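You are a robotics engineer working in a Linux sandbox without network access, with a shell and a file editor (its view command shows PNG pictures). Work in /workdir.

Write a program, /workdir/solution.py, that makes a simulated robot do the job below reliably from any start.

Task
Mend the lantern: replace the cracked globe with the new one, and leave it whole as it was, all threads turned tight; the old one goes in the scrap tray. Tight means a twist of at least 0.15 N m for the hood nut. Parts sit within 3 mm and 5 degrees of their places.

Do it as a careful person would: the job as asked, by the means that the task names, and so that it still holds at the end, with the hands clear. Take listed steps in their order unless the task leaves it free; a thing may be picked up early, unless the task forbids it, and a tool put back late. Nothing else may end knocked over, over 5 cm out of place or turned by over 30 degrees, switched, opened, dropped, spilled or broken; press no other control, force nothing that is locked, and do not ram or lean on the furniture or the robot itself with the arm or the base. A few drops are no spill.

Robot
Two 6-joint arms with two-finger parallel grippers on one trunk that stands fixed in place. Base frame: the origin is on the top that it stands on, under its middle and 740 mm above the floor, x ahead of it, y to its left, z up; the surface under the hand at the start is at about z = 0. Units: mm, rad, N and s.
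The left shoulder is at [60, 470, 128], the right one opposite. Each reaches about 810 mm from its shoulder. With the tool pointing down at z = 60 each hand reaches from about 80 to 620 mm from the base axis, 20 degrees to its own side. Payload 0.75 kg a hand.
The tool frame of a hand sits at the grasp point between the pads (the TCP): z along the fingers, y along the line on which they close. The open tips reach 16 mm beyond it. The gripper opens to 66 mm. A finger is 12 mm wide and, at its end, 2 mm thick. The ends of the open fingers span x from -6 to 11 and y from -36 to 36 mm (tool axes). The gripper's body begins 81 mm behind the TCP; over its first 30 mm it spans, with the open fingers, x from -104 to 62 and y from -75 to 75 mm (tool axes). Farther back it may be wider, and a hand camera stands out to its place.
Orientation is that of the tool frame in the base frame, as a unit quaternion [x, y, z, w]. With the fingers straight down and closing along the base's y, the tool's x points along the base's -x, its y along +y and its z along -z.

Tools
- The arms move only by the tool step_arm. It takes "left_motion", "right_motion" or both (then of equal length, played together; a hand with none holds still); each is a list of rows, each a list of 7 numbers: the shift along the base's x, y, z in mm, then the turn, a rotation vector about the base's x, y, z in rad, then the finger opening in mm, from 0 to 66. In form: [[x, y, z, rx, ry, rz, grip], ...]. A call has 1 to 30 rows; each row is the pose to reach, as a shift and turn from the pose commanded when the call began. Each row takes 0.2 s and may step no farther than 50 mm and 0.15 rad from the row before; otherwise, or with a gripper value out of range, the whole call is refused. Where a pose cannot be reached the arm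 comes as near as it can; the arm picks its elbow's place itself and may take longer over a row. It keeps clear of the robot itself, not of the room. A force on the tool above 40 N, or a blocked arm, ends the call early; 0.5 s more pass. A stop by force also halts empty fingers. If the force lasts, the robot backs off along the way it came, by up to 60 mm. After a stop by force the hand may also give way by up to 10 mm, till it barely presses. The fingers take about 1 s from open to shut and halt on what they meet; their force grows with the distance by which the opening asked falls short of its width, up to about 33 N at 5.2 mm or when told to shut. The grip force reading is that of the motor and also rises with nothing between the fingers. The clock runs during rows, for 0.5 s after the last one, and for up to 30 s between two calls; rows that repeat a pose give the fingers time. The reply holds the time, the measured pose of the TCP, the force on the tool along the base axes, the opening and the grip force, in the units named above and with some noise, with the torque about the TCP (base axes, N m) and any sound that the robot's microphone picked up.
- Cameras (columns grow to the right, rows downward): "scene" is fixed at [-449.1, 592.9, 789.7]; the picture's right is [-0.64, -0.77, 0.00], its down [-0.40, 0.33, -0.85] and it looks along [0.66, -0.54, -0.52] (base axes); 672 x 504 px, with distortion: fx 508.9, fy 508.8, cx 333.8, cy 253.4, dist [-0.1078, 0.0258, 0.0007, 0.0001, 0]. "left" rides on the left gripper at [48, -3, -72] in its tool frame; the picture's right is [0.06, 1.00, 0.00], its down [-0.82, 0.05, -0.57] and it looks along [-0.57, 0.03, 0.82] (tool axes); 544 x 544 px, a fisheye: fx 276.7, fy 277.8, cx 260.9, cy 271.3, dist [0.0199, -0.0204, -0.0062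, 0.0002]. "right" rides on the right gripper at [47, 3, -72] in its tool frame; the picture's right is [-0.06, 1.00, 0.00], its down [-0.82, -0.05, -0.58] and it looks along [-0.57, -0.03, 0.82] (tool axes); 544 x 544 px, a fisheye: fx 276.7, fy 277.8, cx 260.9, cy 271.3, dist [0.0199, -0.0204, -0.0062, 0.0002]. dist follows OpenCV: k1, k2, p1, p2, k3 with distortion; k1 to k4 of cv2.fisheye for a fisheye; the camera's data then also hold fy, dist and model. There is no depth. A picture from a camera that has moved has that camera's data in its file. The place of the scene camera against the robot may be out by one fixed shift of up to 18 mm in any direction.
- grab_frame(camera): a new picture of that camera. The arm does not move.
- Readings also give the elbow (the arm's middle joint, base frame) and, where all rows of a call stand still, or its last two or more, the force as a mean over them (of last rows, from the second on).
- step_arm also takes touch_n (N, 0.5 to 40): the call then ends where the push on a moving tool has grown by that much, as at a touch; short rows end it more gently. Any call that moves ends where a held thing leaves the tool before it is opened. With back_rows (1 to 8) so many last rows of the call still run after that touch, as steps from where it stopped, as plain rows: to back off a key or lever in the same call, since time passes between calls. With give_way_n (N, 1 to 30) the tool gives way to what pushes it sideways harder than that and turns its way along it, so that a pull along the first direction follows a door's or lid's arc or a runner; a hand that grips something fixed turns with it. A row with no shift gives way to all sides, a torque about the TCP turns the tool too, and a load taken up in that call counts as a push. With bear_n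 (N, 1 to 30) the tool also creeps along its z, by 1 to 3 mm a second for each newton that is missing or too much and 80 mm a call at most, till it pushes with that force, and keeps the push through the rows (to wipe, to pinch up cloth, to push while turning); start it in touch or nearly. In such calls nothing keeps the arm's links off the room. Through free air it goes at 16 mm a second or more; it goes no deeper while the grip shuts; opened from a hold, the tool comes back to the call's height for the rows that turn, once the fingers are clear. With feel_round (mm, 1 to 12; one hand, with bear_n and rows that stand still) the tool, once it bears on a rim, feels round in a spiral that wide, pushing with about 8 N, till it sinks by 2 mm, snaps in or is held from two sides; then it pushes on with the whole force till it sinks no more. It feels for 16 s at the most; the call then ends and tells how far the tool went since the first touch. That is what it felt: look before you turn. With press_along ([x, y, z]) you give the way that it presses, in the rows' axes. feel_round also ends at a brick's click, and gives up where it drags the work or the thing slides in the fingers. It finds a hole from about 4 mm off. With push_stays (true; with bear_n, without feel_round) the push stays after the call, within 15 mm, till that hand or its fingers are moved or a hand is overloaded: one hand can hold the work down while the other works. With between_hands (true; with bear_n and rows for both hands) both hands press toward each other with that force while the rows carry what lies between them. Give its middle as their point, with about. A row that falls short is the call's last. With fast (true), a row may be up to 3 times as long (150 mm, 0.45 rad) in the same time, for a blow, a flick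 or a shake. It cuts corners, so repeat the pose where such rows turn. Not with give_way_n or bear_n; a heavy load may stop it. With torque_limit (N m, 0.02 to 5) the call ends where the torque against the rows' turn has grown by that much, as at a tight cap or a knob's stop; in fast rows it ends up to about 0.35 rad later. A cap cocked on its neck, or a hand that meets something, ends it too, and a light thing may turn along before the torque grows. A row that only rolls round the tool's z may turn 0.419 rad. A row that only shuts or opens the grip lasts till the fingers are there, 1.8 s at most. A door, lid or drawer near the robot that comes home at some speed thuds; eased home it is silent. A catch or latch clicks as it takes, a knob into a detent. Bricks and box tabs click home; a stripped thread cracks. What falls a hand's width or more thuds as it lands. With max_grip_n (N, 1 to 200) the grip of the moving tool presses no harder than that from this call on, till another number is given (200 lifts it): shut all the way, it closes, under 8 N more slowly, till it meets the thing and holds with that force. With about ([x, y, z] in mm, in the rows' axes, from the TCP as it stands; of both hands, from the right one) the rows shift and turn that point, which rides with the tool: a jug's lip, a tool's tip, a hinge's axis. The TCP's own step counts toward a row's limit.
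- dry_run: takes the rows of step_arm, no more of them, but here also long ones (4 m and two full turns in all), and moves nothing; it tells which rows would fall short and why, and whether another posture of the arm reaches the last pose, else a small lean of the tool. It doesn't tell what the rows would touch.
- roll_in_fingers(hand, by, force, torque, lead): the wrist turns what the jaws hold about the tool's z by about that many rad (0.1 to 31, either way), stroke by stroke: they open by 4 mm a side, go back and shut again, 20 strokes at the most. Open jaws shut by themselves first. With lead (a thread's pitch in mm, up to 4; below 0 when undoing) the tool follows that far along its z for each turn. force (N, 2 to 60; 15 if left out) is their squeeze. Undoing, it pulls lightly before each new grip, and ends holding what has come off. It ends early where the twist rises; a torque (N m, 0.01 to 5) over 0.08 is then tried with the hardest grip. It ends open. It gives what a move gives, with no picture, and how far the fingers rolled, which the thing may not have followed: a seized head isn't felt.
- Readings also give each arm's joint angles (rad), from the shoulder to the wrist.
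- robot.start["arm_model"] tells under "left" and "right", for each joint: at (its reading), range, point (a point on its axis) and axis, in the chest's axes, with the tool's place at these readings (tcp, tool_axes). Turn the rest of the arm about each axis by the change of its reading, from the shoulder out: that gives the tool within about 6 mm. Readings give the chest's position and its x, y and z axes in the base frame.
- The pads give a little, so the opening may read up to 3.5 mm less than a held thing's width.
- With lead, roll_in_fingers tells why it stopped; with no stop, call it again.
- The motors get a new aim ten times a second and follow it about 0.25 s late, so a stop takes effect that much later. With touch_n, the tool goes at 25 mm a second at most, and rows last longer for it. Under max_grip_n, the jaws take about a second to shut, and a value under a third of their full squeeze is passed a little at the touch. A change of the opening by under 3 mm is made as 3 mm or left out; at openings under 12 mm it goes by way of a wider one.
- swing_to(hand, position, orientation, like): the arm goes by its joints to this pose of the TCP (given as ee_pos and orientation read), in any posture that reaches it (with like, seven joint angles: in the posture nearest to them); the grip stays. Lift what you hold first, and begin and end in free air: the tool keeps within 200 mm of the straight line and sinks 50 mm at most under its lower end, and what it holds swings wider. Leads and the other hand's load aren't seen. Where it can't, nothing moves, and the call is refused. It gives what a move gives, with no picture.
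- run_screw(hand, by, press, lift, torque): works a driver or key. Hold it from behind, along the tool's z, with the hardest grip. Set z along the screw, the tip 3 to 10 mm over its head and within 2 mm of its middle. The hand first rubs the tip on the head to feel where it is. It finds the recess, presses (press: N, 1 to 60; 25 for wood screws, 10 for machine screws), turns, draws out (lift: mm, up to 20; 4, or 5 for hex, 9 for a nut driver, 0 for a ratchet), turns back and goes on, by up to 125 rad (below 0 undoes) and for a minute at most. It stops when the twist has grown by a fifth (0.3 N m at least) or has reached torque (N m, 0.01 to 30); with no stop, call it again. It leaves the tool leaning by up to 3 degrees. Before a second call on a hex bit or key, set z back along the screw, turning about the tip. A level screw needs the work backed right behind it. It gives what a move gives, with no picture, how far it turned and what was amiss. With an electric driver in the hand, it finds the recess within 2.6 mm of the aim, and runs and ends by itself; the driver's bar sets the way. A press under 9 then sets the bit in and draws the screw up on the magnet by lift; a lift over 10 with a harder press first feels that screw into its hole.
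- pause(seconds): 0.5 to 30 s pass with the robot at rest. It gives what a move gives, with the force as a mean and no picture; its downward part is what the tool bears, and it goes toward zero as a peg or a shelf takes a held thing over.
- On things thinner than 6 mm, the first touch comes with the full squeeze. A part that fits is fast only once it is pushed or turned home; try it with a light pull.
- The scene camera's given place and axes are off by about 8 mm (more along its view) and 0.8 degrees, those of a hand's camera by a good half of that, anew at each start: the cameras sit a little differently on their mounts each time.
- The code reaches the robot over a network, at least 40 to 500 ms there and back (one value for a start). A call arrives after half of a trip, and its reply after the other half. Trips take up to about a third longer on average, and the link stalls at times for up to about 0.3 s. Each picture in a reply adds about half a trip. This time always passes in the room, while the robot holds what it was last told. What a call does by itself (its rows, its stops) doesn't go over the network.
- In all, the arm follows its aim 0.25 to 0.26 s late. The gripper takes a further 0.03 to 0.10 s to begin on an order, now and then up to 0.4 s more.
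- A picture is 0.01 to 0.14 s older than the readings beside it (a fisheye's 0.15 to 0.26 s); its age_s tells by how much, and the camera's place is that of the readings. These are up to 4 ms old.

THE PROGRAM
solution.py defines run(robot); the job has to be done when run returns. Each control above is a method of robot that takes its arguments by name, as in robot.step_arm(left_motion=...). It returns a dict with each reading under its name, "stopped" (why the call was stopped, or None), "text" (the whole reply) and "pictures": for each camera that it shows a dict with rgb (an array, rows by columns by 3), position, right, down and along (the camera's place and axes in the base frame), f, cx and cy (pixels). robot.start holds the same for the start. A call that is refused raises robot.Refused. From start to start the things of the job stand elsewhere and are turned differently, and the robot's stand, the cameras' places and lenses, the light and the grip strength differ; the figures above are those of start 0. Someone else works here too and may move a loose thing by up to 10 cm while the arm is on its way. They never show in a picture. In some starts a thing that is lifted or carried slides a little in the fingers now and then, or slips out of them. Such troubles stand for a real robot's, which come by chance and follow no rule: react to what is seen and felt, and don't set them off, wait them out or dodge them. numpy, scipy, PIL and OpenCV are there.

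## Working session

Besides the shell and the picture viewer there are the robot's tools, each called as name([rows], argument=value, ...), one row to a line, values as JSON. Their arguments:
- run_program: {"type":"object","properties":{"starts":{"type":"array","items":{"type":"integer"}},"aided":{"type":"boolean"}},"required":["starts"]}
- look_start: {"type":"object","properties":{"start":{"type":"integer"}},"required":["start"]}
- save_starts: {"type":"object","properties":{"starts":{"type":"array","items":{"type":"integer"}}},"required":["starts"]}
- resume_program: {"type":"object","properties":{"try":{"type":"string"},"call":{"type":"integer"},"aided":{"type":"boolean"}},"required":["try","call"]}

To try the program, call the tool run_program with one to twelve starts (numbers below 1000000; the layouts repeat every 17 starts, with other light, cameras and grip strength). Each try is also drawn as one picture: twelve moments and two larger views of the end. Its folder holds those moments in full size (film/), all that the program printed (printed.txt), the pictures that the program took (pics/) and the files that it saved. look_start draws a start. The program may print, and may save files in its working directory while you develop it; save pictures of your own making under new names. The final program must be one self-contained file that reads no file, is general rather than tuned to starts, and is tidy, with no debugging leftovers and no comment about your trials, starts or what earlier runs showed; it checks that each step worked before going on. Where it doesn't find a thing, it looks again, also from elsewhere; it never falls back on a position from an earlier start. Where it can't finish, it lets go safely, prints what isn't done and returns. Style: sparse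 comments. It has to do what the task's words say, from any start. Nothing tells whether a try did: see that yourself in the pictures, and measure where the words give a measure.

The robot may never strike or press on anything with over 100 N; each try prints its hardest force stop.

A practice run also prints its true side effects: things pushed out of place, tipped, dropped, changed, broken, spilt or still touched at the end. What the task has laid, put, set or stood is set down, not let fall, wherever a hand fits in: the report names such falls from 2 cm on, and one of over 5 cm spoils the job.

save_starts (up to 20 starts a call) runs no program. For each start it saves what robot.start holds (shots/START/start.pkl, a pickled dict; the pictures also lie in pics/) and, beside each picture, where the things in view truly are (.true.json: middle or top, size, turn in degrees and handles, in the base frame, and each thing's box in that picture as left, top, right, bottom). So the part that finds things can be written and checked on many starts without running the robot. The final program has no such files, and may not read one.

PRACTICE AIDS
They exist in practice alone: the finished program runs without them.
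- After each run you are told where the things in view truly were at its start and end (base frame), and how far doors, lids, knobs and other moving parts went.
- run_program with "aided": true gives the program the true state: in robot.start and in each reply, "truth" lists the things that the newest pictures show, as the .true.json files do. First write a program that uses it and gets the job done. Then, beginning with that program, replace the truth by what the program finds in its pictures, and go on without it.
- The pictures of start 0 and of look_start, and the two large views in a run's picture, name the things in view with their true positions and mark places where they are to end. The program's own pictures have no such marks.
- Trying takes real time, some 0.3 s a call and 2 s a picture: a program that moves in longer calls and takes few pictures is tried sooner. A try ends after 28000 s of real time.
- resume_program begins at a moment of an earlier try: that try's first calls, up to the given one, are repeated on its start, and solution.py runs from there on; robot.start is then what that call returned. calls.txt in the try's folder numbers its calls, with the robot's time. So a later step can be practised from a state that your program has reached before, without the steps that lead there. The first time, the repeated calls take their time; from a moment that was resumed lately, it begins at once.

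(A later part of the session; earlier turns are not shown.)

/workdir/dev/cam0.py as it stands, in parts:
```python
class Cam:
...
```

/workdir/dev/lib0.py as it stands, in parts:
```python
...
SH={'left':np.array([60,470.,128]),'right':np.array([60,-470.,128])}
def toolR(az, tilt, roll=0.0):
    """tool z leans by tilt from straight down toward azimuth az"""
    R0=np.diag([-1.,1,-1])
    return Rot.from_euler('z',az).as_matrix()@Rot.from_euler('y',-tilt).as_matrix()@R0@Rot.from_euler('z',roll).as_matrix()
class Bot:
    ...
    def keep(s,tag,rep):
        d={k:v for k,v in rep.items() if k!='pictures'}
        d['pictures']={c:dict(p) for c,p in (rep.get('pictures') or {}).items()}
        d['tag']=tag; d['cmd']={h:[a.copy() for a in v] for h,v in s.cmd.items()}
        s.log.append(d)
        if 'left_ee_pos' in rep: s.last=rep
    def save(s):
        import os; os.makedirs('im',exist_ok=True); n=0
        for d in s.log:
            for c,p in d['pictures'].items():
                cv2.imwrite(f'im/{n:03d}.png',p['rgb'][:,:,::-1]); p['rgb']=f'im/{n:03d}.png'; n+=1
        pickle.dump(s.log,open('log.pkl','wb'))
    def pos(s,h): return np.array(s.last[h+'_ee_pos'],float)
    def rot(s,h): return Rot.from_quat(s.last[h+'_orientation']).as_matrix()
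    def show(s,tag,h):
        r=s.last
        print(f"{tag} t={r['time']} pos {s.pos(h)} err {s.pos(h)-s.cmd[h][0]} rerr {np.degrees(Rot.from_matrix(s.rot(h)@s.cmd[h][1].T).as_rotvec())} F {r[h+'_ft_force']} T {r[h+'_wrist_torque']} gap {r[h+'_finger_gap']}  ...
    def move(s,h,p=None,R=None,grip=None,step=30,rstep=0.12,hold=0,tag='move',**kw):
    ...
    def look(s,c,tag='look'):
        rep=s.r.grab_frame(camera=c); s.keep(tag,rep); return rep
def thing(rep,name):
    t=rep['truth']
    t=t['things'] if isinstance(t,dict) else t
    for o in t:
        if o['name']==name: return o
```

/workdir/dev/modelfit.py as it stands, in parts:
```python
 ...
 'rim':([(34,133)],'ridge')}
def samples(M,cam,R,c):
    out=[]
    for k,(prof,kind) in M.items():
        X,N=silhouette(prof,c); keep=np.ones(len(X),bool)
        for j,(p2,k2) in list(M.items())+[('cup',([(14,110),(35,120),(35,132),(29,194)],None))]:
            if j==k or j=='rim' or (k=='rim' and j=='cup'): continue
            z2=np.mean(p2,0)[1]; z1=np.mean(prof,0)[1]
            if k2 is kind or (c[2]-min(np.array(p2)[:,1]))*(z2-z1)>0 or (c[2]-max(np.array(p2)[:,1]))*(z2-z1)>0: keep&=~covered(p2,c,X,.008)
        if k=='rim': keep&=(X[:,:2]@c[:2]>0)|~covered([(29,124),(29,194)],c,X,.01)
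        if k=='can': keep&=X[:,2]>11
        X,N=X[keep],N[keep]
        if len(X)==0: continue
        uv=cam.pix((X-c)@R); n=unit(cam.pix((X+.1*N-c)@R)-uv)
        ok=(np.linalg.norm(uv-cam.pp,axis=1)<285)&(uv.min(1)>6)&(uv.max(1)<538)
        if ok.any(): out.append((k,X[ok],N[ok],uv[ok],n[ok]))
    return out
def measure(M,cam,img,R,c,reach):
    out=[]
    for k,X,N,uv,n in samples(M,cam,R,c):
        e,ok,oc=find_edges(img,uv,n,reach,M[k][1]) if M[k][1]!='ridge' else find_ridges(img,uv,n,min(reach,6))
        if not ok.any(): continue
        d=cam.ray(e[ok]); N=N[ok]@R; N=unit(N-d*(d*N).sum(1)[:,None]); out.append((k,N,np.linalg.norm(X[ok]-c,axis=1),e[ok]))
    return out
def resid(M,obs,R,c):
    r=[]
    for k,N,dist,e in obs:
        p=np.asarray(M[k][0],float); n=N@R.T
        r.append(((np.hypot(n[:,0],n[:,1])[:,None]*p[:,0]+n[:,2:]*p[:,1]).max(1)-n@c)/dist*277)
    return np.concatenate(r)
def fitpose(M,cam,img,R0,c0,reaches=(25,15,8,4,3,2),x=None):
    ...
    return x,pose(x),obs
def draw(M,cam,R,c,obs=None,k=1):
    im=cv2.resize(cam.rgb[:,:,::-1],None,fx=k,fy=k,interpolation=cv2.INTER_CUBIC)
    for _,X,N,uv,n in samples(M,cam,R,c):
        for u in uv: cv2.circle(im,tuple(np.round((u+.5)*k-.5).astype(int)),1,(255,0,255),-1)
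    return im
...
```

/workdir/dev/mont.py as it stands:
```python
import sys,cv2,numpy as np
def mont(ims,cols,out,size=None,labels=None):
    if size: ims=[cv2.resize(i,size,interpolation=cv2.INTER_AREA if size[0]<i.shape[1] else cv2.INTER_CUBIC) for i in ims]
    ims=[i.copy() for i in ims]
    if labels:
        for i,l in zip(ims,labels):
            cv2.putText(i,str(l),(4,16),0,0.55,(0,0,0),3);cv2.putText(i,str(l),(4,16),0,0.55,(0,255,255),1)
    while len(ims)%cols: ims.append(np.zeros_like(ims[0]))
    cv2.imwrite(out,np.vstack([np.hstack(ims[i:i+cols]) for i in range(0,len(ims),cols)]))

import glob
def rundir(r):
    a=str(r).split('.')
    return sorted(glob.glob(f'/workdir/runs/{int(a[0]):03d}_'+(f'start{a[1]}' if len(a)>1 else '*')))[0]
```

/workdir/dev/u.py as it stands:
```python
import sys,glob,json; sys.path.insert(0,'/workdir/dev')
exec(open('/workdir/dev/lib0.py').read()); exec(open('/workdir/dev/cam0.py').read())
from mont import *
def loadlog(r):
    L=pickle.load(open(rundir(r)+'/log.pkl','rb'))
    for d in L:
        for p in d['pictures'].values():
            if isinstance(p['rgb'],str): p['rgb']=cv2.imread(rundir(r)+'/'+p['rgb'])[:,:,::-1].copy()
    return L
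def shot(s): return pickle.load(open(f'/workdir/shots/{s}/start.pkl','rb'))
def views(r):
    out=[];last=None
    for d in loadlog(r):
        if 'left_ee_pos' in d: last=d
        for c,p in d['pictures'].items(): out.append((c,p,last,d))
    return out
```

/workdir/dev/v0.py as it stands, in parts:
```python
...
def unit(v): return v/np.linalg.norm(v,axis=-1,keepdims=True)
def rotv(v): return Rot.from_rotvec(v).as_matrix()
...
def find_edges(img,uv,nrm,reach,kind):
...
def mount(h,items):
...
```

View /workdir/view/a.png

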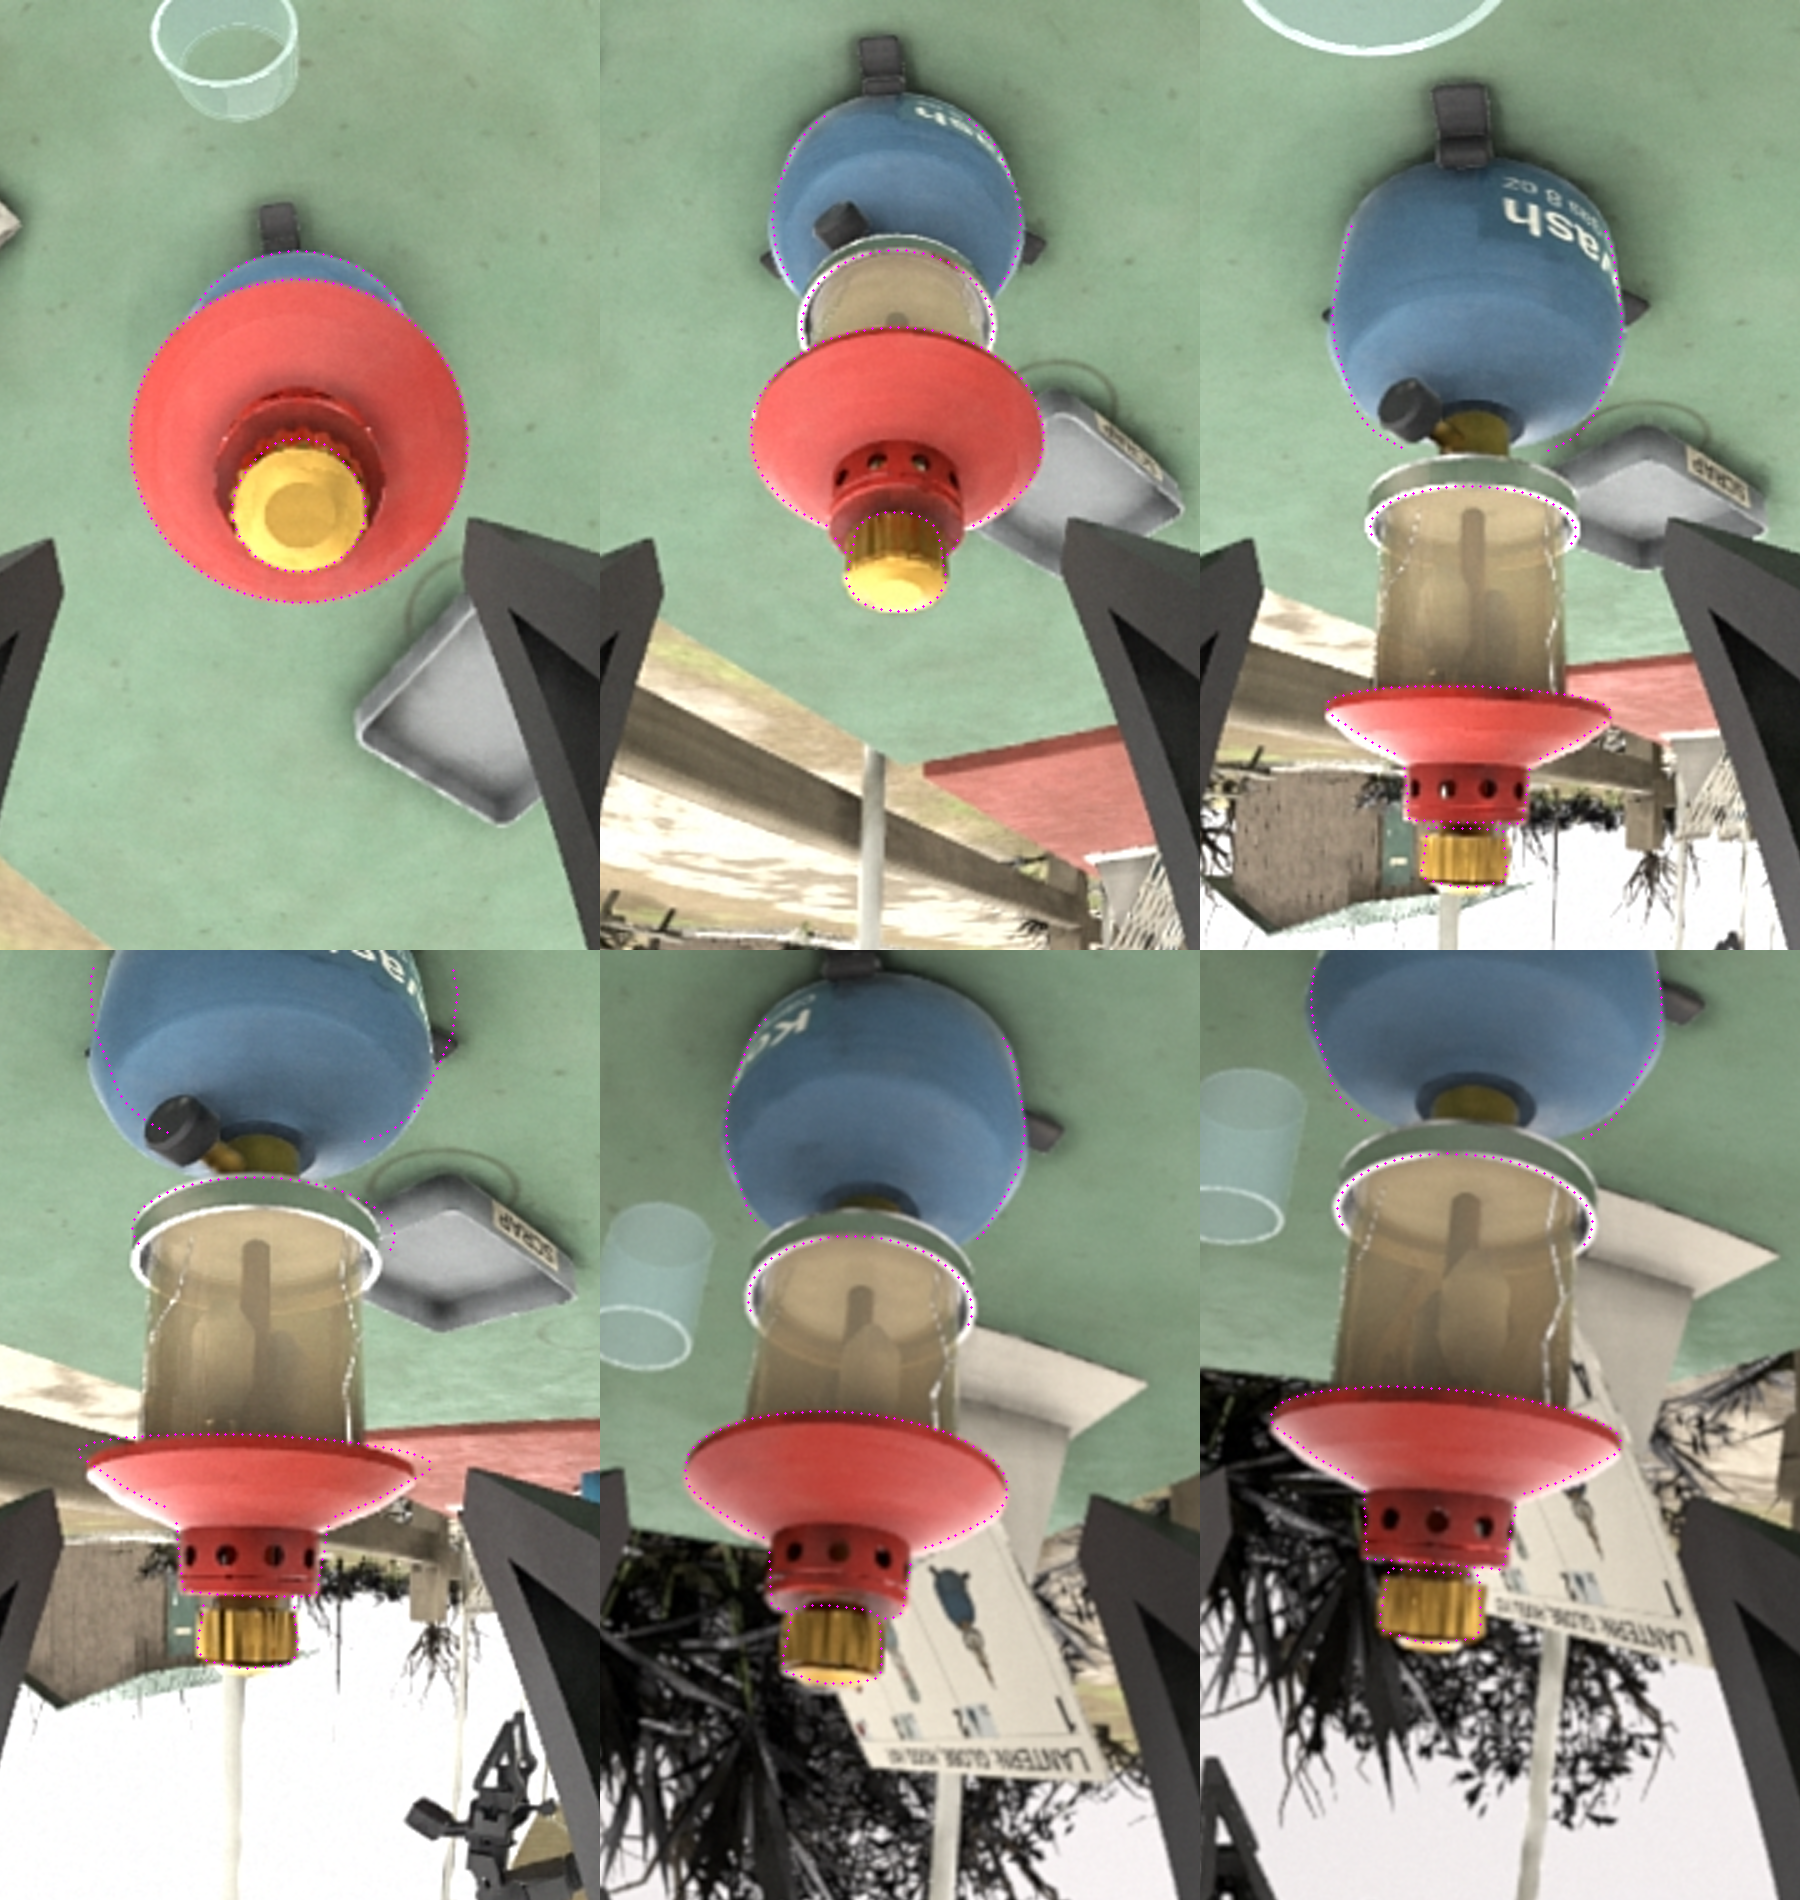

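```bash
cd /workdir && python3 - <<'EOF'
s=open('dev/modelfit.py').read()
a=s.index('def samples'); b=s.index('def draw')
body=s[a:b].replace("        e,ok,oc=find_edges(img,uv,n,reach,M[k][1]) if","        if k=='rim' and reach>5: continue\n        e,ok,oc=find_edges(img,uv,n,reach,M[k][1]) if")
open('dev/v1.py','w').write('''M1={'can':([(46,4),(52,8),(53.4,14.5),(53.7,46),(53,60),(42.75,79),(24,90)],blueness),
 'hood':([(42.15,190.1),(42.1,191.5),(30,199),(17.5,204.8)],redness),
 'chim':([(17.8,205),(17.3,221),(16.4,222.2)],redness),
 'nut':([(11.2,224.8),(12.4,237),(11.3,239.3),(4,241.2)],brassness),
 'rim':([(33,132.3)],'ridge')}
'''+body+'''
class Bot2(Bot):
    def __init__(s,robot,L):
        super().__init__(robot); s.L=np.array(L,float)*[1,1,0]; s.mnt={}; s.dR={h:np.eye(3) for h in SH}; s.dp={h:np.zeros(3) for h in SH}
        for h in SH: s.mnt[h]=mount(h,[(robot.start['pictures'][h],robot.start)])[0]
    def say(s,*a): print(*a,file=s.tr,flush=True)
    def true(s,h): return s.pos(h)+s.dp[h], s.dR[h]@s.rot(h)
    def sight(s,h,parts=('can','hood','chim','nut','rim'),reaches=(25,15,8,4,3,2)):
        p=s.look(h)['pictures'][h]; cam=Cam(p); t,Rt=s.true(h); Rm,cm=s.mnt[h]
        M={k:M1[k] for k in parts}
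        x,(R,c),obs=fitpose(M,cam,p['rgb'].astype(np.float32),Rt@Rm,t+Rt@cm-s.L,reaches)
        Rt=R@Rm.T; t=c-Rt@cm+s.L; s.dR[h]=Rt@s.rot(h).T; s.dp[h]=t-s.pos(h)
        s.say('sight',h,t-s.L,'dp',s.dp[h],np.degrees(Rot.from_matrix(s.dR[h]).as_rotvec()),np.median(abs(resid(M,obs,R,c))))
    def go(s,h,p,R,n=0,tol=.5,**kw):
        p=np.array(p,float)-s.dp[h]; R=s.dR[h].T@R
        s.move(h,p,R,hold=1,**kw)
        for i in range(n):
            e=p-s.pos(h); r=Rot.from_matrix(R@s.rot(h).T).as_rotvec()
            if np.linalg.norm(e)<tol and np.linalg.norm(r)<.006: break
            s.move(h,s.cmd[h][0]+.8*e,rotv(.8*r)@s.cmd[h][1],hold=0,tag='settle')
    def call(s,name,h,**kw):
        r=getattr(s.r,name)(**kw); s.keep(name,r); s.show(name,h)
        s.say('   ',{k:v for k,v in r.items() if not k.startswith(('left_','right_','chest','text','truth','pict','time'))})
        return r
    def truth(s,rep):
        for o in rep.get('truth',[]):
            if 'centre' in o and o['name'] not in('leaflet','scrap tray'): s.say('     T',o['name'],o['centre'],o['yaw'],o['tilt'])
''')
EOF
cat > dev/e3.py <<'EOF'
def run(robot):
    b=Bot2(robot,thing(robot.start,'hood nut')['centre']); L=b.L; Z=np.array([0,0,1.])
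    try:
        h,o='right','left'
        az=np.arctan2(*(L-SH[o])[1::-1]); u=np.array([np.cos(az),np.sin(az),0])
        b.go(o,L-u*100+Z*230,toolR(az,np.radians(65)))
        az=np.arctan2(*(L-SH[h])[1::-1]); R=toolR(az,0)
        b.go(h,L+Z*310,R); b.sight(h)
        b.go(h,L+Z*270,R,4); b.sight(h)
        b.go(h,L+Z*241,R,8,grip=40); b.sight(h,reaches=(6,3,2)); b.look(o)
        b.move(h,grip=0,max_grip_n=10,hold=2); b.truth(b.look(h)); b.look(o)
        for i in range(3):
            r=b.call('roll_in_fingers',h,hand=h,by=-3.0,force=20,lead=-1.0); b.say(r['text']); b.truth(b.look(h)); b.look(o)
    finally:
        b.save()
EOF
cat > dev/mk.sh <<'EOF'
#!/bin/bash
cd /workdir; cat dev/lib0.py dev/cam0.py dev/v0.py dev/v1.py dev/$1.py > solution.py
EOF
chmod +x dev/mk.sh; dev/mk.sh e3
```

```text
(no output)
```

run_program(starts=[5], aided=true)

```text
start 5: the program ran to its end; ended at 244 s after 32 calls; force stops 0; side effects: hood nut is still touched; picture: runs/005_start5/film.png
truly, at the start (base frame, mm): canister lantern middle [256.0, -134.0, 118.0], turned -68.0 degrees; new globe middle [82.0, -221.0, 35.0], turned -15.0 degrees; lantern hood middle [243.0, -139.0, 206.0], turned -68.0 degrees; hood nut middle [243.0, -139.0, 232.0], turned -68.0 degrees; cracked globe middle [243.0, -139.0, 159.0], turned -68.0 degrees; scrap tray top [287.0, 79.0, 4.0], turned -122.0 degrees; leaflet middle [463.0, -509.0, 133.0], turned -93.0 degrees
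truly, at the end (base frame, mm): canister lantern middle [249.0, -140.0, 119.0], turned -65.0 degrees; new globe middle [82.0, -221.0, 35.0], turned -15.0 degrees; lantern hood middle [234.0, -147.0, 207.0], turned -121.0 degrees; hood nut middle [234.0, -146.0, 233.0], turned 20.0 degrees; cracked globe middle [234.0, -146.0, 160.0], turned -65.0 degrees; scrap tray top [287.0, 79.0, 4.0], turned -122.0 degrees; scrap tray middle [287.0, 79.0, 14.0], turned -122.0 degrees
```

```bash
cd /workdir && cut -c1-330 runs/005_start5/trace.txt | grep -v "^left_\|^chest\|^right_" ; python3 - <<'EOF'
exec(open('/workdir/dev/u.py').read())
V=views(5)
idx=list(range(5,15))
mont([V[i][1]['rgb'][60:400,100:440,::-1] for i in idx],4,'/workdir/view/a.png',size=(480,480),labels=idx)
EOF
```

```text
move t=4.7 pos [213.7 -39.1 221.7] err [-0.52  4.13 -8.3 ] rerr [0.62 0.59 0.7 ] F [-1.5, 6.3, 0.2] T [0.11, 0.13, 0.08] gap 66.0 gf 0.2 q [1.281, 0.052, 0.0, 1.915, -0.182, 0.056, 0.192] stop None 
move t=7.3 pos [ 243.1 -140.5  306. ] err [ 0.1 -1.5 -4. ] rerr [-0.6   0.57 -0.55] F [-4.0, -7.2, -5.6] T [-0.09, 0.04, -0.1] gap 66.0 gf 0.2 q [1.061, 0.11, 0.0, 1.168, 0.005, 1.876, 0.007] stop None 
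sight right [  4.12  -8.66 303.61] dp [ 4.02 -7.16 -2.39] [-1.85  1.   -0.24] 0.1614649130149047
move t=8.8 pos [ 241.3 -130.4  265.3] err [ 2.32  1.44 -7.09] rerr [-0.69  0.62 -0.21] F [5.2, 7.7, 4.9] T [-0.1, 0.1, 0.06] gap 66.0 gf 0.0 q [1.079, 0.082, 0.0, 1.346, 0.003, 1.695, 0.01] stop None 
settle t=9.7 pos [ 239.9 -132.1  269.2] err [ 2.77  0.89 -8.85] rerr [-0.88  0.93 -0.29] F [3.1, 5.4, 0.3] T [0.03, -0.08, -0.06] gap 66.0 gf 0.1 q [1.079, 0.072, 0.0, 1.346, 0.005, 1.696, 0.01] stop None 
settle t=10.7 pos [ 238.3 -132.5  270.7] err [ 1.91  0.28 -9.9 ] rerr [-1.18  1.12 -0.07] F [2.5, 3.6, -0.3] T [-0.02, 0.09, 0.07] gap 66.0 gf 0.1 q [1.084, 0.068, 0.0, 1.346, 0.002, 1.7, 0.012] stop None 
settle t=11.6 pos [ 238.4 -131.8  272.4] err [ 1.47  0.46 -9.55] rerr [-0.94  1.13  0.03] F [1.4, 2.7, -1.6] T [0.08, -0.03, 0.07] gap 66.0 gf 0.0 q [1.086, 0.065, 0.0, 1.346, 0.002, 1.695, 0.012] stop None 
settle t=12.4 pos [ 238.5 -131.8  272.6] err [ 1.1   0.49 -9.34] rerr [-0.95  0.96  0.19] F [0.4, -0.3, -3.1] T [0.1, -0.01, 0.13] gap 66.0 gf 0.2 q [1.087, 0.063, 0.0, 1.346, -0.003, 1.695, 0.012] stop None 
sight right [  0.22   0.47 269.45] dp [ 4.72 -6.73 -3.15] [-1.95  0.75 -0.24] 0.1395216412867178
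move t=13.9 pos [ 237.3 -130.6  236.8] err [-0.98  1.67 -7.35] rerr [-0.44  0.44  0.14] F [3.3, 8.1, 3.5] T [-0.13, -0.02, -0.09] gap 40.0 gf 0.1 q [1.086, 0.061, 0.0, 1.466, 0.007, 1.588, 0.012] stop None 
settle t=14.8 pos [ 237.1 -133.5  237.9] err [ -1.97   0.11 -12.13] rerr [-1.38  1.11  0.31] F [-0.1, 0.9, -4.4] T [0.07, -0.1, -0.09] gap 40.0 gf 0.1 q [1.082, 0.061, 0.0, 1.464, 0.007, 1.602, 0.009] stop None 
settle t=15.6 pos [ 238.8 -132.6  242.9] err [ -1.21   0.03 -12.12] rerr [-1.5  1.2  0.4] F [-0.5, 0.6, -4.2] T [0.05, 0.03, 0.05] gap 40.0 gf 0.1 q [1.08, 0.058, 0.0, 1.452, 0.005, 1.604, 0.009] stop None 
settle t=16.5 pos [ 238.9 -132.7  244.1] err [ -0.7   -0.34 -11.92] rerr [-1.54  1.27  0.25] F [0.9, 0.5, -3.0] T [-0.08, 0.1, 0.12] gap 40.0 gf 0.1 q [1.08, 0.054, 0.0, 1.45, 0.005, 1.604, 0.012] stop None 
settle t=17.7 pos [ 238.9 -132.2  246.5] err [-0.2  -0.18 -9.56] rerr [-1.2   1.08 -0.04] F [2.9, 5.3, 0.5] T [-0.09, 0.08, 0.0] gap 40.0 gf 0.0 q [1.08, 0.049, 0.0, 1.45, 0.003, 1.599, 0.016] stop None 
settle t=18.6 pos [ 239.3 -131.8  247.2] err [ 0.69  0.28 -6.98] rerr [-0.56  0.77 -0.3 ] F [0.7, 3.5, -0.1] T [0.1, 0.01, 0.01] gap 40.0 gf 0.2 q [1.08, 0.047, 0.0, 1.45, 0.003, 1.595, 0.016] stop None 
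settle t=19.4 pos [ 239.2 -132.6  247.2] err [ 1.41 -0.15 -4.54] rerr [-0.26  0.47 -0.56] F [1.8, 3.8, 1.9] T [0.06, -0.1, -0.1] gap 40.0 gf 0.1 q [1.08, 0.047, 0.0, 1.45, 0.003, 1.599, 0.016] stop None 
settle t=20.3 pos [ 238.  -133.4  246.1] err [ 0.94 -1.21 -3.2 ] rerr [-0.09  0.48 -0.82] F [0.6, -0.5, -0.2] T [0.08, -0.07, -0.04] gap 40.0 gf 0.1 q [1.08, 0.047, 0.0, 1.454, 0.005, 1.6, 0.016] stop None 
settle t=21.2 pos [ 237.9 -133.4  246.1] err [ 0.62 -2.11 -1.63] rerr [ 0.12  0.41 -0.47] F [-0.2, -0.6, 1.5] T [-0.1, 0.01, -0.08] gap 40.0 gf 0.1 q [1.082, 0.047, 0.0, 1.454, 0.005, 1.6, 0.007] stop None 
sight right [ -0.28  -0.29 243.13] dp [ 4.82 -5.89 -2.97] [-2.07  0.7  -0.22] 0.19457739727471543
move t=24.1 pos [ 237.8 -133.2  245.9] err [ 0.52 -1.91 -1.83] rerr [-0.12  0.13 -0.22] F [0.5, -0.9, 1.3] T [-0.1, 0.11, 0.09] gap 24.4 gf 9.3 q [1.084, 0.047, 0.0, 1.456, 0.0, 1.6, 0.003] stop None 
     T canister lantern [256.0, -134.0, 118.0] -68.0 0
     T new globe [82.0, -221.0, 35.0] -15.0 0
     T lantern hood [243.0, -139.0, 206.0] -68.0 0
     T hood nut [243.0, -139.0, 232.0] -68.0 0
     T cracked globe [243.0, -139.0, 159.0] -68.0 0
roll_in_fingers t=110.4 pos [ 238.  -127.4  234.7] err [  0.72   3.89 -13.03] rerr [ -3.42  -4.86 175.63] F [2.0, 4.1, 1.0] T [-0.01, 0.08, 0.0] gap 65.8 gf 0.1 q [1.094, 0.073, 0.0, 1.459, -0.005, 1.585, -3.056] stop None 
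    {'stopped': None, 'fingers rolled': -1.71, 'strokes': 5}
time: 110.4
fingers rolled: -1.71
strokes: 5
     T canister lantern [255.0, -133.0, 118.0] -65.0 0
     T new globe [82.0, -221.0, 35.0] -15.0 0
     T lantern hood [241.0, -140.0, 206.0] -64.0 0
     T hood nut [242.0, -139.0, 232.0] 19.0 0
     T cracked globe [242.0, -139.0, 159.0] -65.0 0
roll_in_fingers t=180.2 pos [ 239.5 -123.1  234.7] err [  2.22   8.19 -13.03] rerr [ -3.35  -5.65 175.71] F [2.3, 3.4, 3.1] T [-0.07, 0.01, -0.05] gap 65.8 gf 0.1 q [1.094, 0.084, 0.0, 1.445, -0.003, 1.58, -3.058] stop None 
    {'stopped': None, 'fingers rolled': -0.052, 'strokes': 3}
time: 180.2
fingers rolled: -0.052
strokes: 3
     T canister lantern [254.0, -133.0, 118.0] -65.0 0
     T new globe [82.0, -221.0, 35.0] -15.0 0
     T lantern hood [240.0, -139.0, 206.0] -90.0 0
     T hood nut [241.0, -139.0, 232.0] 19.0 0
     T cracked globe [241.0, -139.0, 159.0] -65.0 0
roll_in_fingers t=243.9 pos [ 242.2 -120.   225.9] err [  4.92  11.29 -21.83] rerr [ -3.44  -5.49 175.61] F [0.5, 1.2, -0.4] T [-0.03, -0.04, 0.04] gap 0.0 gf 26.1 q [1.093, 0.096, 0.0, 1.459, -0.003, 1.553, -3.058] stop the grip shut on nothing 
    {'stopped': 'the grip shut on nothing', 'fingers rolled': -0.017, 'strokes': 1}
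time: 243.9
fingers rolled: -0.017
strokes: 1
stopped: the grip shut on nothing
     T canister lantern [249.0, -140.0, 119.0] -65.0 1
     T new globe [82.0, -221.0, 35.0] -15.0 0
     T lantern hood [234.0, -147.0, 207.0] -121.0 1
     T hood nut [234.0, -146.0, 233.0] 20.0 1
     T cracked globe [234.0, -146.0, 160.0] -65.0 1
```

View /workdir/view/a.png

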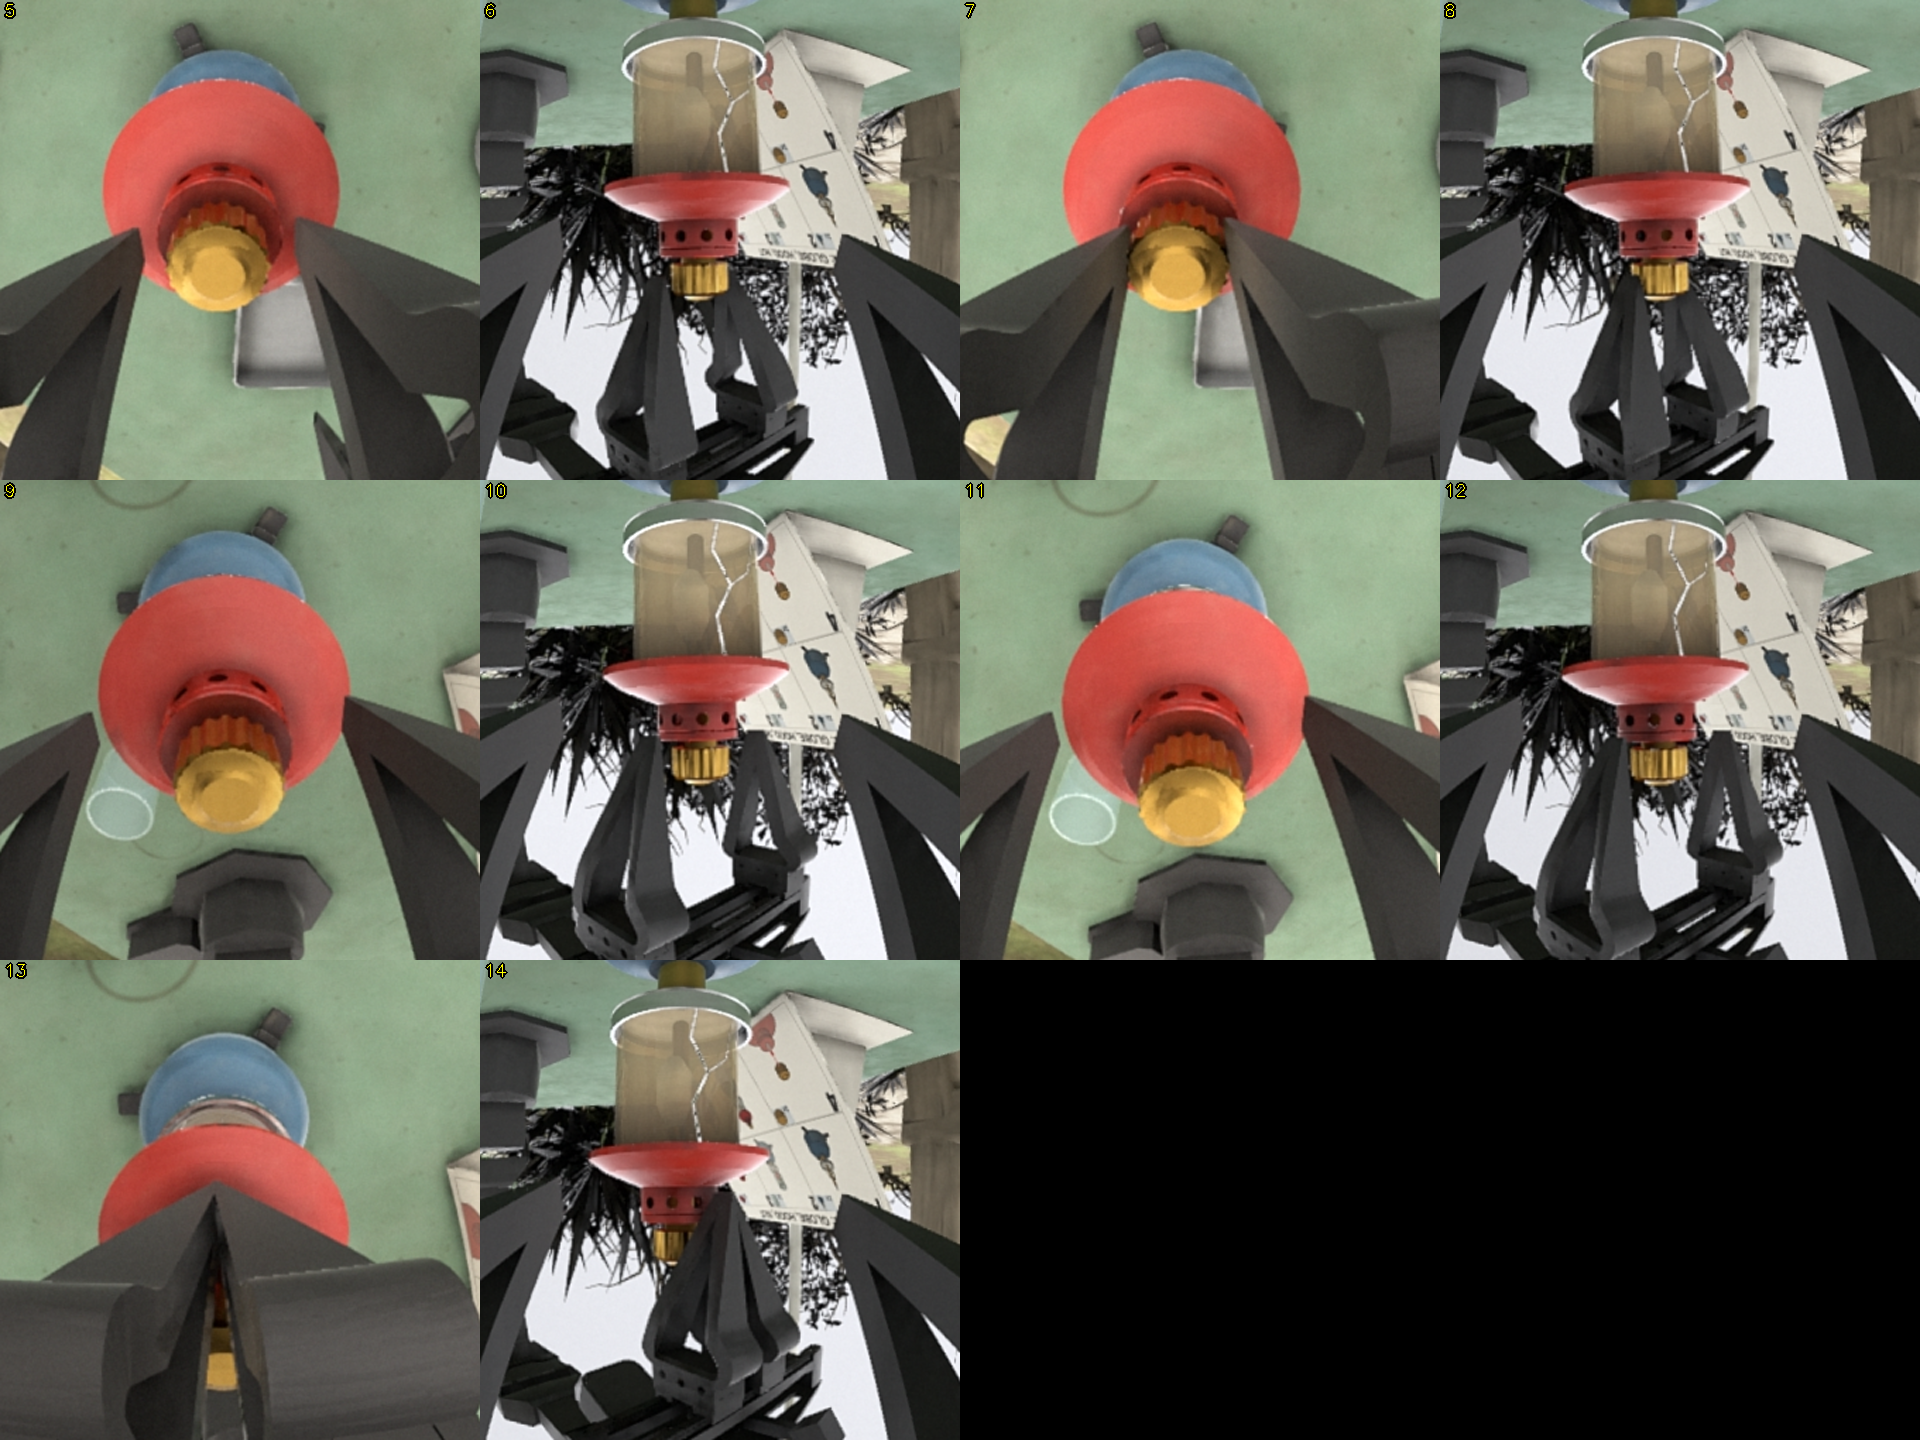

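```bash
cd /workdir && cat >> dev/v1.py <<'EOF'
class Kin:
    def __init__(s,start,h):
        m=start['arm_model'][h]; k=[0,1,3,4,5,6]
        s.q0=np.array(m['at'])[k]; s.lim=np.array(m['range'])[k]; s.pt=np.array(m['point'])[k]+[0,0,128]; s.ax=unit(np.array(m['axis'])[k])
        s.p0=np.array(m['tcp'])+[0,0,128]; u,_,vt=np.linalg.svd(np.array(m['tool_axes']).T); s.R0=u@vt
    def fk(s,q):
        R=np.eye(3);t=np.zeros(3);A=[];P=[]
        for i in range(6):
            A.append(R@s.ax[i]);P.append(R@s.pt[i]+t); Q=rotv(s.ax[i]*(q[i]-s.q0[i])); t=R@(s.pt[i]-Q@s.pt[i])+t; R=R@Q
        p=R@s.p0+t; A=np.array(A)
        return p,R@s.R0,np.vstack([np.cross(A,p-np.array(P)).T,A.T])
    def ik(s,p,R,q):
        q=np.array(q,float); W=np.array([1,1,1,200,200,200.])
        for _ in range(30):
            a,B,J=s.fk(q); e=np.r_[p-a,Rot.from_matrix(R@B.T).as_rotvec()]*W; J=J*W[:,None]
            d=np.linalg.solve(J.T@J+4*np.eye(6),J.T@e); q+=d*min(1,.3/(abs(d).max()+1e-9))
            if abs(d).max()<1e-6: break
        return q
def joints(rep,h): return np.array(rep[h+'_joint angles'])[[0,1,3,4,5,6]]
EOF
cat > dev/e4.py <<'EOF'
def run(robot):
    b=Bot2(robot,thing(robot.start,'hood nut')['centre']); L=b.L; Z=np.array([0,0,1.])
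    try:
        h='right'; K=Kin(robot.start,h)
        az=np.arctan2(*(L-SH[h])[1::-1]); R=toolR(az,0)
        b.go(h,L+Z*300,R)
        q0=K.ik(*b.cmd[h],joints(b.last,h))
        def st(tag,q):
            qm=K.ik(b.pos(h),b.rot(h),joints(b.last,h))
            b.say('Q',tag,(q-q0)*1000,(qm-q0)*1000,(joints(b.last,h)-q0)*1000,b.last[h+'_ft_force'])
        def play(qs):
            p0,R0=b.cmd[h]; rows=[]
            for q in qs:
                p,R,_=K.fk(q); rows.append([*(p-p0).tolist(),*Rot.from_matrix(R@R0.T).as_rotvec().tolist(),66.])
            b.keep('play',robot.step_arm(right_motion=rows)); b.cmd[h]=[p,R]
        amp=np.array([1,1,1,2,2,2.])
        for k in list(range(0,8))+list(range(8,-8,-1))+list(range(-8,1)):
            q=q0+amp*.003*k; play([q]); st(k,q)
        for i in range(4):
            b.keep('pause',robot.pause(seconds=5)); st('pause',q)
        for i in range(4):
            play([q]*10); st('hold',q)
        for k in(6,-6,0,3,-2):
            q=q0+amp*.003*k
            play([q+amp*a*(-1)**i for i,a in enumerate(np.linspace(.02,.004,14))]+[q]); st('dith',q)
        for k in(6,-6,0,3,-2):
            q=q0+amp*.003*k
            play([q+amp*a*(-1)**(i//2) for i,a in enumerate(np.linspace(.016,.003,24))]+[q]); st('dith2',q)
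    finally:
        b.save()
EOF
dev/mk.sh e4
```

```text
(no output)
```

run_program(starts=[5], aided=true)

```text
start 5: the program crashed; ended at 65 s after 43 calls; force stops 0; side effects: none; picture: runs/006_start5/film.png
truly, at the start (base frame, mm): canister lantern middle [256.0, -134.0, 118.0], turned -68.0 degrees; new globe middle [82.0, -221.0, 35.0], turned -15.0 degrees; lantern hood middle [243.0, -139.0, 206.0], turned -68.0 degrees; hood nut middle [243.0, -139.0, 232.0], turned -68.0 degrees; cracked globe middle [243.0, -139.0, 159.0], turned -68.0 degrees; scrap tray top [287.0, 79.0, 4.0], turned -122.0 degrees; leaflet middle [463.0, -509.0, 133.0], turned -93.0 degrees
truly, at the end (base frame, mm): canister lantern middle [256.0, -134.0, 118.0], turned -68.0 degrees; new globe middle [82.0, -221.0, 35.0], turned -15.0 degrees; lantern hood middle [243.0, -139.0, 206.0], turned -68.0 degrees; hood nut middle [243.0, -139.0, 232.0], turned -68.0 degrees; cracked globe middle [243.0, -139.0, 159.0], turned -68.0 degrees; scrap tray top [287.0, 79.0, 4.0], turned -122.0 degrees; scrap tray middle [287.0, 79.0, 14.0], turned -122.0 degrees
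Traceback (most recent call last):
  File "solution.py", line 281, in run
    play([q+amp*a*(-1)**i for i,a in enumerate(np.linspace(.02,.004,14))]+[q]); st('dith',q)
    ~~~~^^^^^^^^^^^^^^^^^^^^^^^^^^^^^^^^^^^^^^^^^^^^^^^^^^^^^^^^^^^^^^^^^^^^^^
  File "solution.py", line 271, in play
    b.keep('play',robot.step_arm(right_motion=rows)); b.cmd[h]=[p,R]
                  ~~~~~~~~~~~~~~^^^^^^^^^^^^^^^^^^^
Refused: row 1 steps farther than a row can; nothing moved
```

```bash
cd /workdir && grep ^Q runs/006*/trace.txt | sed 's/\.[0-9][0-9]\?\([] ]\)/\1/g; s/  */ /g'
```

```text
Q 0 [0. 0. 0. 0. 0. 0.] [-4 -5 21 3 -6 7 ] [-4 -6 24 2 -7 7] [-3.6, -6.8, -4]
Q 1 [3. 3. 3. 6. 6. 6.] [-2 -1 17 5 -2 8 ] [-2 -3 18 4 -4 7] [-1.5, -4.0, -2]
Q 2 [ 6. 6. 6. 12. 12. 12.] [-0 2 18 13 4 6] [ 0 1 18 11 4 7] [-1.3, -3.5, -2]
Q 3 [ 9. 9. 9. 18. 18. 18.] [ 2 7 18 18 12 14] [ 2 6 18 18 11 12] [-1.6, -4.8, -2]
Q 4 [12. 12. 12. 24. 24. 24.] [ 5 6 19 25 14 18] [ 6 6 18 25 15 19] [0.8, -0.9, 0]
Q 5 [15. 15. 15. 30. 30. 30.] [ 4 11 21. 37 22 21] [ 6 10 20 36 22 23] [0.3, -2.9, -0]
Q 6 [18. 18. 18. 36. 36. 36.] [11 12 24 35 26 28] [11 12 24 36 27 30] [2.2, 1.1, 3]
Q 7 [21. 21. 21. 42. 42. 42.] [12 17 26. 46 36 32] [13 15 27 46 34 31] [-0.3, -1.8, 0]
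Q 8 [24. 24. 24. 48. 48. 48.] [18 18 28 49 40 37] [18 19 27 50 41 38] [0.7, 0.7, 2]
Q 7 [21. 21. 21. 42. 42. 42.] [18 18 29 48 40 41] [18 19 29 48 41 40] [-1.1, -2.9, -0]
Q 6 [18. 18. 18. 36. 36. 36.] [18 19 28 46 37 40] [18 19 29 46 37 40] [-1.7, -3.6, -2]
Q 5 [15. 15. 15. 30. 30. 30.] [16 20 27 40 29 34] [16 19 27 39 29 35] [-1.3, -1.2, -3]
Q 4 [12. 12. 12. 24. 24. 24.] [15 19 27 32 18 29] [16 19 27 30 18 30] [0.0, 0.5, -2]
Q 3 [ 9. 9. 9. 18. 18. 18.] [12 20 23 23 15 24] [13 19 25 22 13 24] [1.1, 2.6, -0]
Q 2 [ 6. 6. 6. 12. 12. 12.] [ 5 18 20 22 9 18] [ 6 19 18 22 9 17] [0.5, 2.3, -1]
Q 1 [3. 3. 3. 6. 6. 6.] [ 4 20 12 14 9 14] [ 4 19 15 15 6 14] [-1.7, -0.8, -3]
Q 0 [0. 0. 0. 0. 0. 0.] [ 4 17 11 2 2 3] [ 4 17 11 2 1 2] [-0.8, 1.5, -2]
Q -1 [-3. -3. -3. -6. -6. -6.] [-2 15 9 3 -3 -3] [-2 15 10 2 -4 -4] [-0.3, 0.8, -3]
Q -2 [ -6. -6. -6. -12. -12. -12.] [ -2 9 6 -6 -14 -5] [ -2 10 6 -5 -14 -6] [2.0, 5.3, 0]
Q -3 [ -9. -9. -9. -18. -18. -18.] [ -4 7 6 -10 -18 -9] [ -4 6 6 -10 -18 -9] [0.4, 3.5, -1]
Q -4 [-12. -12. -12. -24. -24. -24.] [-12 3 5 -13 -26 -17] [-13 3 5 -12 -26 -18] [0.1, 2.0, -1]
Q -5 [-15. -15. -15. -30. -30. -30.] [-12 1 1 -25 -31 -28] [-13 1 1 -26 -30 -27] [0.8, 1.2, -3]
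Q -6 [-18. -18. -18. -36. -36. -36.] [-15 -3 0 -25 -40 -30] [-14 -3 -0 -26 -40 -30] [-0.3, 0.8, -3]
Q -7 [-21. -21. -21. -42. -42. -42.] [-17 -4 -1 -34 -45 -36] [-18 -5 -0 -33 -47 -37] [0.0, 2.9, -2]
Q -8 [-24. -24. -24. -48. -48. -48.] [-18 -6 -8 -41 -49 -40] [-18 -6 -10 -40 -47 -39] [-1.2, 0.7, -2]
Q -7 [-21. -21. -21. -42. -42. -42.] [-21 -4 -14 -33 -40 -41] [-20 -6 -12 -35 -42 -41] [-1.3, -0.3, -4]
Q -6 [-18. -18. -18. -36. -36. -36.] [-20 -5 -14 -34 -37 -41] [-20 -6 -12 -33 -39 -41] [0.7, 1.7, 0]
Q -5 [-15. -15. -15. -30. -30. -30.] [-20 -6 -7 -25 -38 -37] [-20 -6 -7 -24 -39 -37] [4.3, 7.4, 5]
Q -4 [-12. -12. -12. -24. -24. -24.] [-18 -6 -6 -22 -30 -26] [-18 -6 -5 -23 -32 -27] [2.8, 3.6, 3]
Q -3 [ -9. -9. -9. -18. -18. -18.] [-15 -7 -3 -17 -22 -21 ] [-14 -6 -5 -17 -21 -22] [1.0, 2.2, 1]
Q -2 [ -6. -6. -6. -12. -12. -12.] [-10 -6 -2 -10 -17 -13] [ -9 -6 -1 -10 -18 -13] [1.6, 1.0, 2]
Q -1 [-3. -3. -3. -6. -6. -6.] [ -8 -6 3 -3 -15 -9] [ -7 -6 3 -3 -14 -9] [0.9, 0.7, 2]
Q 0 [0. 0. 0. 0. 0. 0.] [-8 -4 3 5 -6 -6] [-7 -5 5 4 -5 -6] [1.2, -0.1, 2]
Q pause [0. 0. 0. 0. 0. 0.] [-8 -4 6 7 -5 -5] [-7 -5 6 6 -5 -6] [0.7, -1.1, 1]
Q pause [0. 0. 0. 0. 0. 0.] [-7 -4 8 8 -6 -6. ] [-6 -3 8 6 -5 -4] [-0.6, -1.9, -0]
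Q pause [0. 0. 0. 0. 0. 0.] [-6 -2 8 7 -5 -5] [-6 -3 8 6 -5 -4] [0.4, -0.6, 1]
Q pause [0. 0. 0. 0. 0. 0.] [-6 -1 8 8 -4 -4] [-6 -1 8 6 -5 -4] [-0.5, -0.5, 0]
Q hold [0. 0. 0. 0. 0. 0.] [-6 -1 9 8 -5 -4] [-6 -1 8 6 -5 -4] [-0.5, -2.6, 0]
Q hold [0. 0. 0. 0. 0. 0.] [-6 -1 9 8 -5 -4] [-6 -1 10 6 -5 -4] [-1.2, -2.0, 0]
Q hold [0. 0. 0. 0. 0. 0.] [-4 -1 9 6 -5 -3 ] [-4 -1 10 6 -4 -4] [0.2, -1.4, 0]
Q hold [0. 0. 0. 0. 0. 0.] [-5 -1 9 6 -5 -3] [-4 -1 10 6 -4 -4] [0.0, -1.8, 0]
```

```bash
cd /workdir && python3 - <<'EOF'
s=open('dev/e4.py').read()
a=s.index("        amp=np.array"); b=s.index("    finally")
s=s[:a]+'''        amp=np.array([1,1,-1,1,1,1.]); amp2=np.array([1,1,1,0,0,0.])
        for k in(4,-4,0,3,-2,0,1,2):
            q=q0+amp*.003*k
            play([q]+[q+amp2*a*(-1)**i for i,a in enumerate(np.linspace(.016,.002,14))]+[q]); st('dith',q)
        for k in(4,-4,0,3,-2,0,1,2):
            q=q0+amp*.003*k
            play([q]+[q+amp2*a*(-1)**(i//2) for i,a in enumerate(np.linspace(.012,.002,24))]+[q]); st('dith2',q)
        for k in(4,-4,0,3,-2,0,1,2):
            q=q0+amp*.003*k
            play([q-amp*a for a in (.015,.03,.03,.025,.02,.016,.012,.009,.006,.004,.002,.001,0,0)]); st('onesided',q)
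        for k in range(30):
            q=q0+amp*.003*2+amp*.001*k; play([q]); st('fine',q)
        for k in range(6):
            play([q+amp*.00001*k]); st('tiny',q)
'''+s[b:]
open('dev/e4.py','w').write(s)
EOF
dev/mk.sh e4
```

```text
(no output)
```

run_program(starts=[5])

```text
start 5: the program crashed; ended at 0 s after 0 calls; force stops 0; side effects: none; picture: runs/007_start5/film.png
truly, at the start (base frame, mm): canister lantern middle [256.0, -134.0, 118.0], turned -68.0 degrees; new globe middle [82.0, -221.0, 35.0], turned -15.0 degrees; lantern hood middle [243.0, -139.0, 206.0], turned -68.0 degrees; hood nut middle [243.0, -139.0, 232.0], turned -68.0 degrees; cracked globe middle [243.0, -139.0, 159.0], turned -68.0 degrees; scrap tray top [287.0, 79.0, 4.0], turned -122.0 degrees; leaflet middle [463.0, -509.0, 133.0], turned -93.0 degrees
truly, at the end (base frame, mm): canister lantern middle [256.0, -134.0, 118.0], turned -68.0 degrees; new globe middle [82.0, -221.0, 35.0], turned -15.0 degrees; lantern hood middle [243.0, -139.0, 206.0], turned -68.0 degrees; hood nut middle [243.0, -139.0, 232.0], turned -68.0 degrees; cracked globe middle [243.0, -139.0, 159.0], turned -68.0 degrees; scrap tray top [287.0, 79.0, 4.0], turned -122.0 degrees; leaflet middle [463.0, -509.0, 133.0], turned -93.0 degrees
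Traceback (most recent call last):
  File "solution.py", line 258, in run
    b=Bot2(robot,thing(robot.start,'hood nut')['centre']); L=b.L; Z=np.array([0,0,1.])
                 ~~~~~^^^^^^^^^^^^^^^^^^^^^^^^
  File "solution.py", line 51, in thing
    t=rep['truth']
      ~~~^^^^^^^^^
KeyError: 'truth'
```

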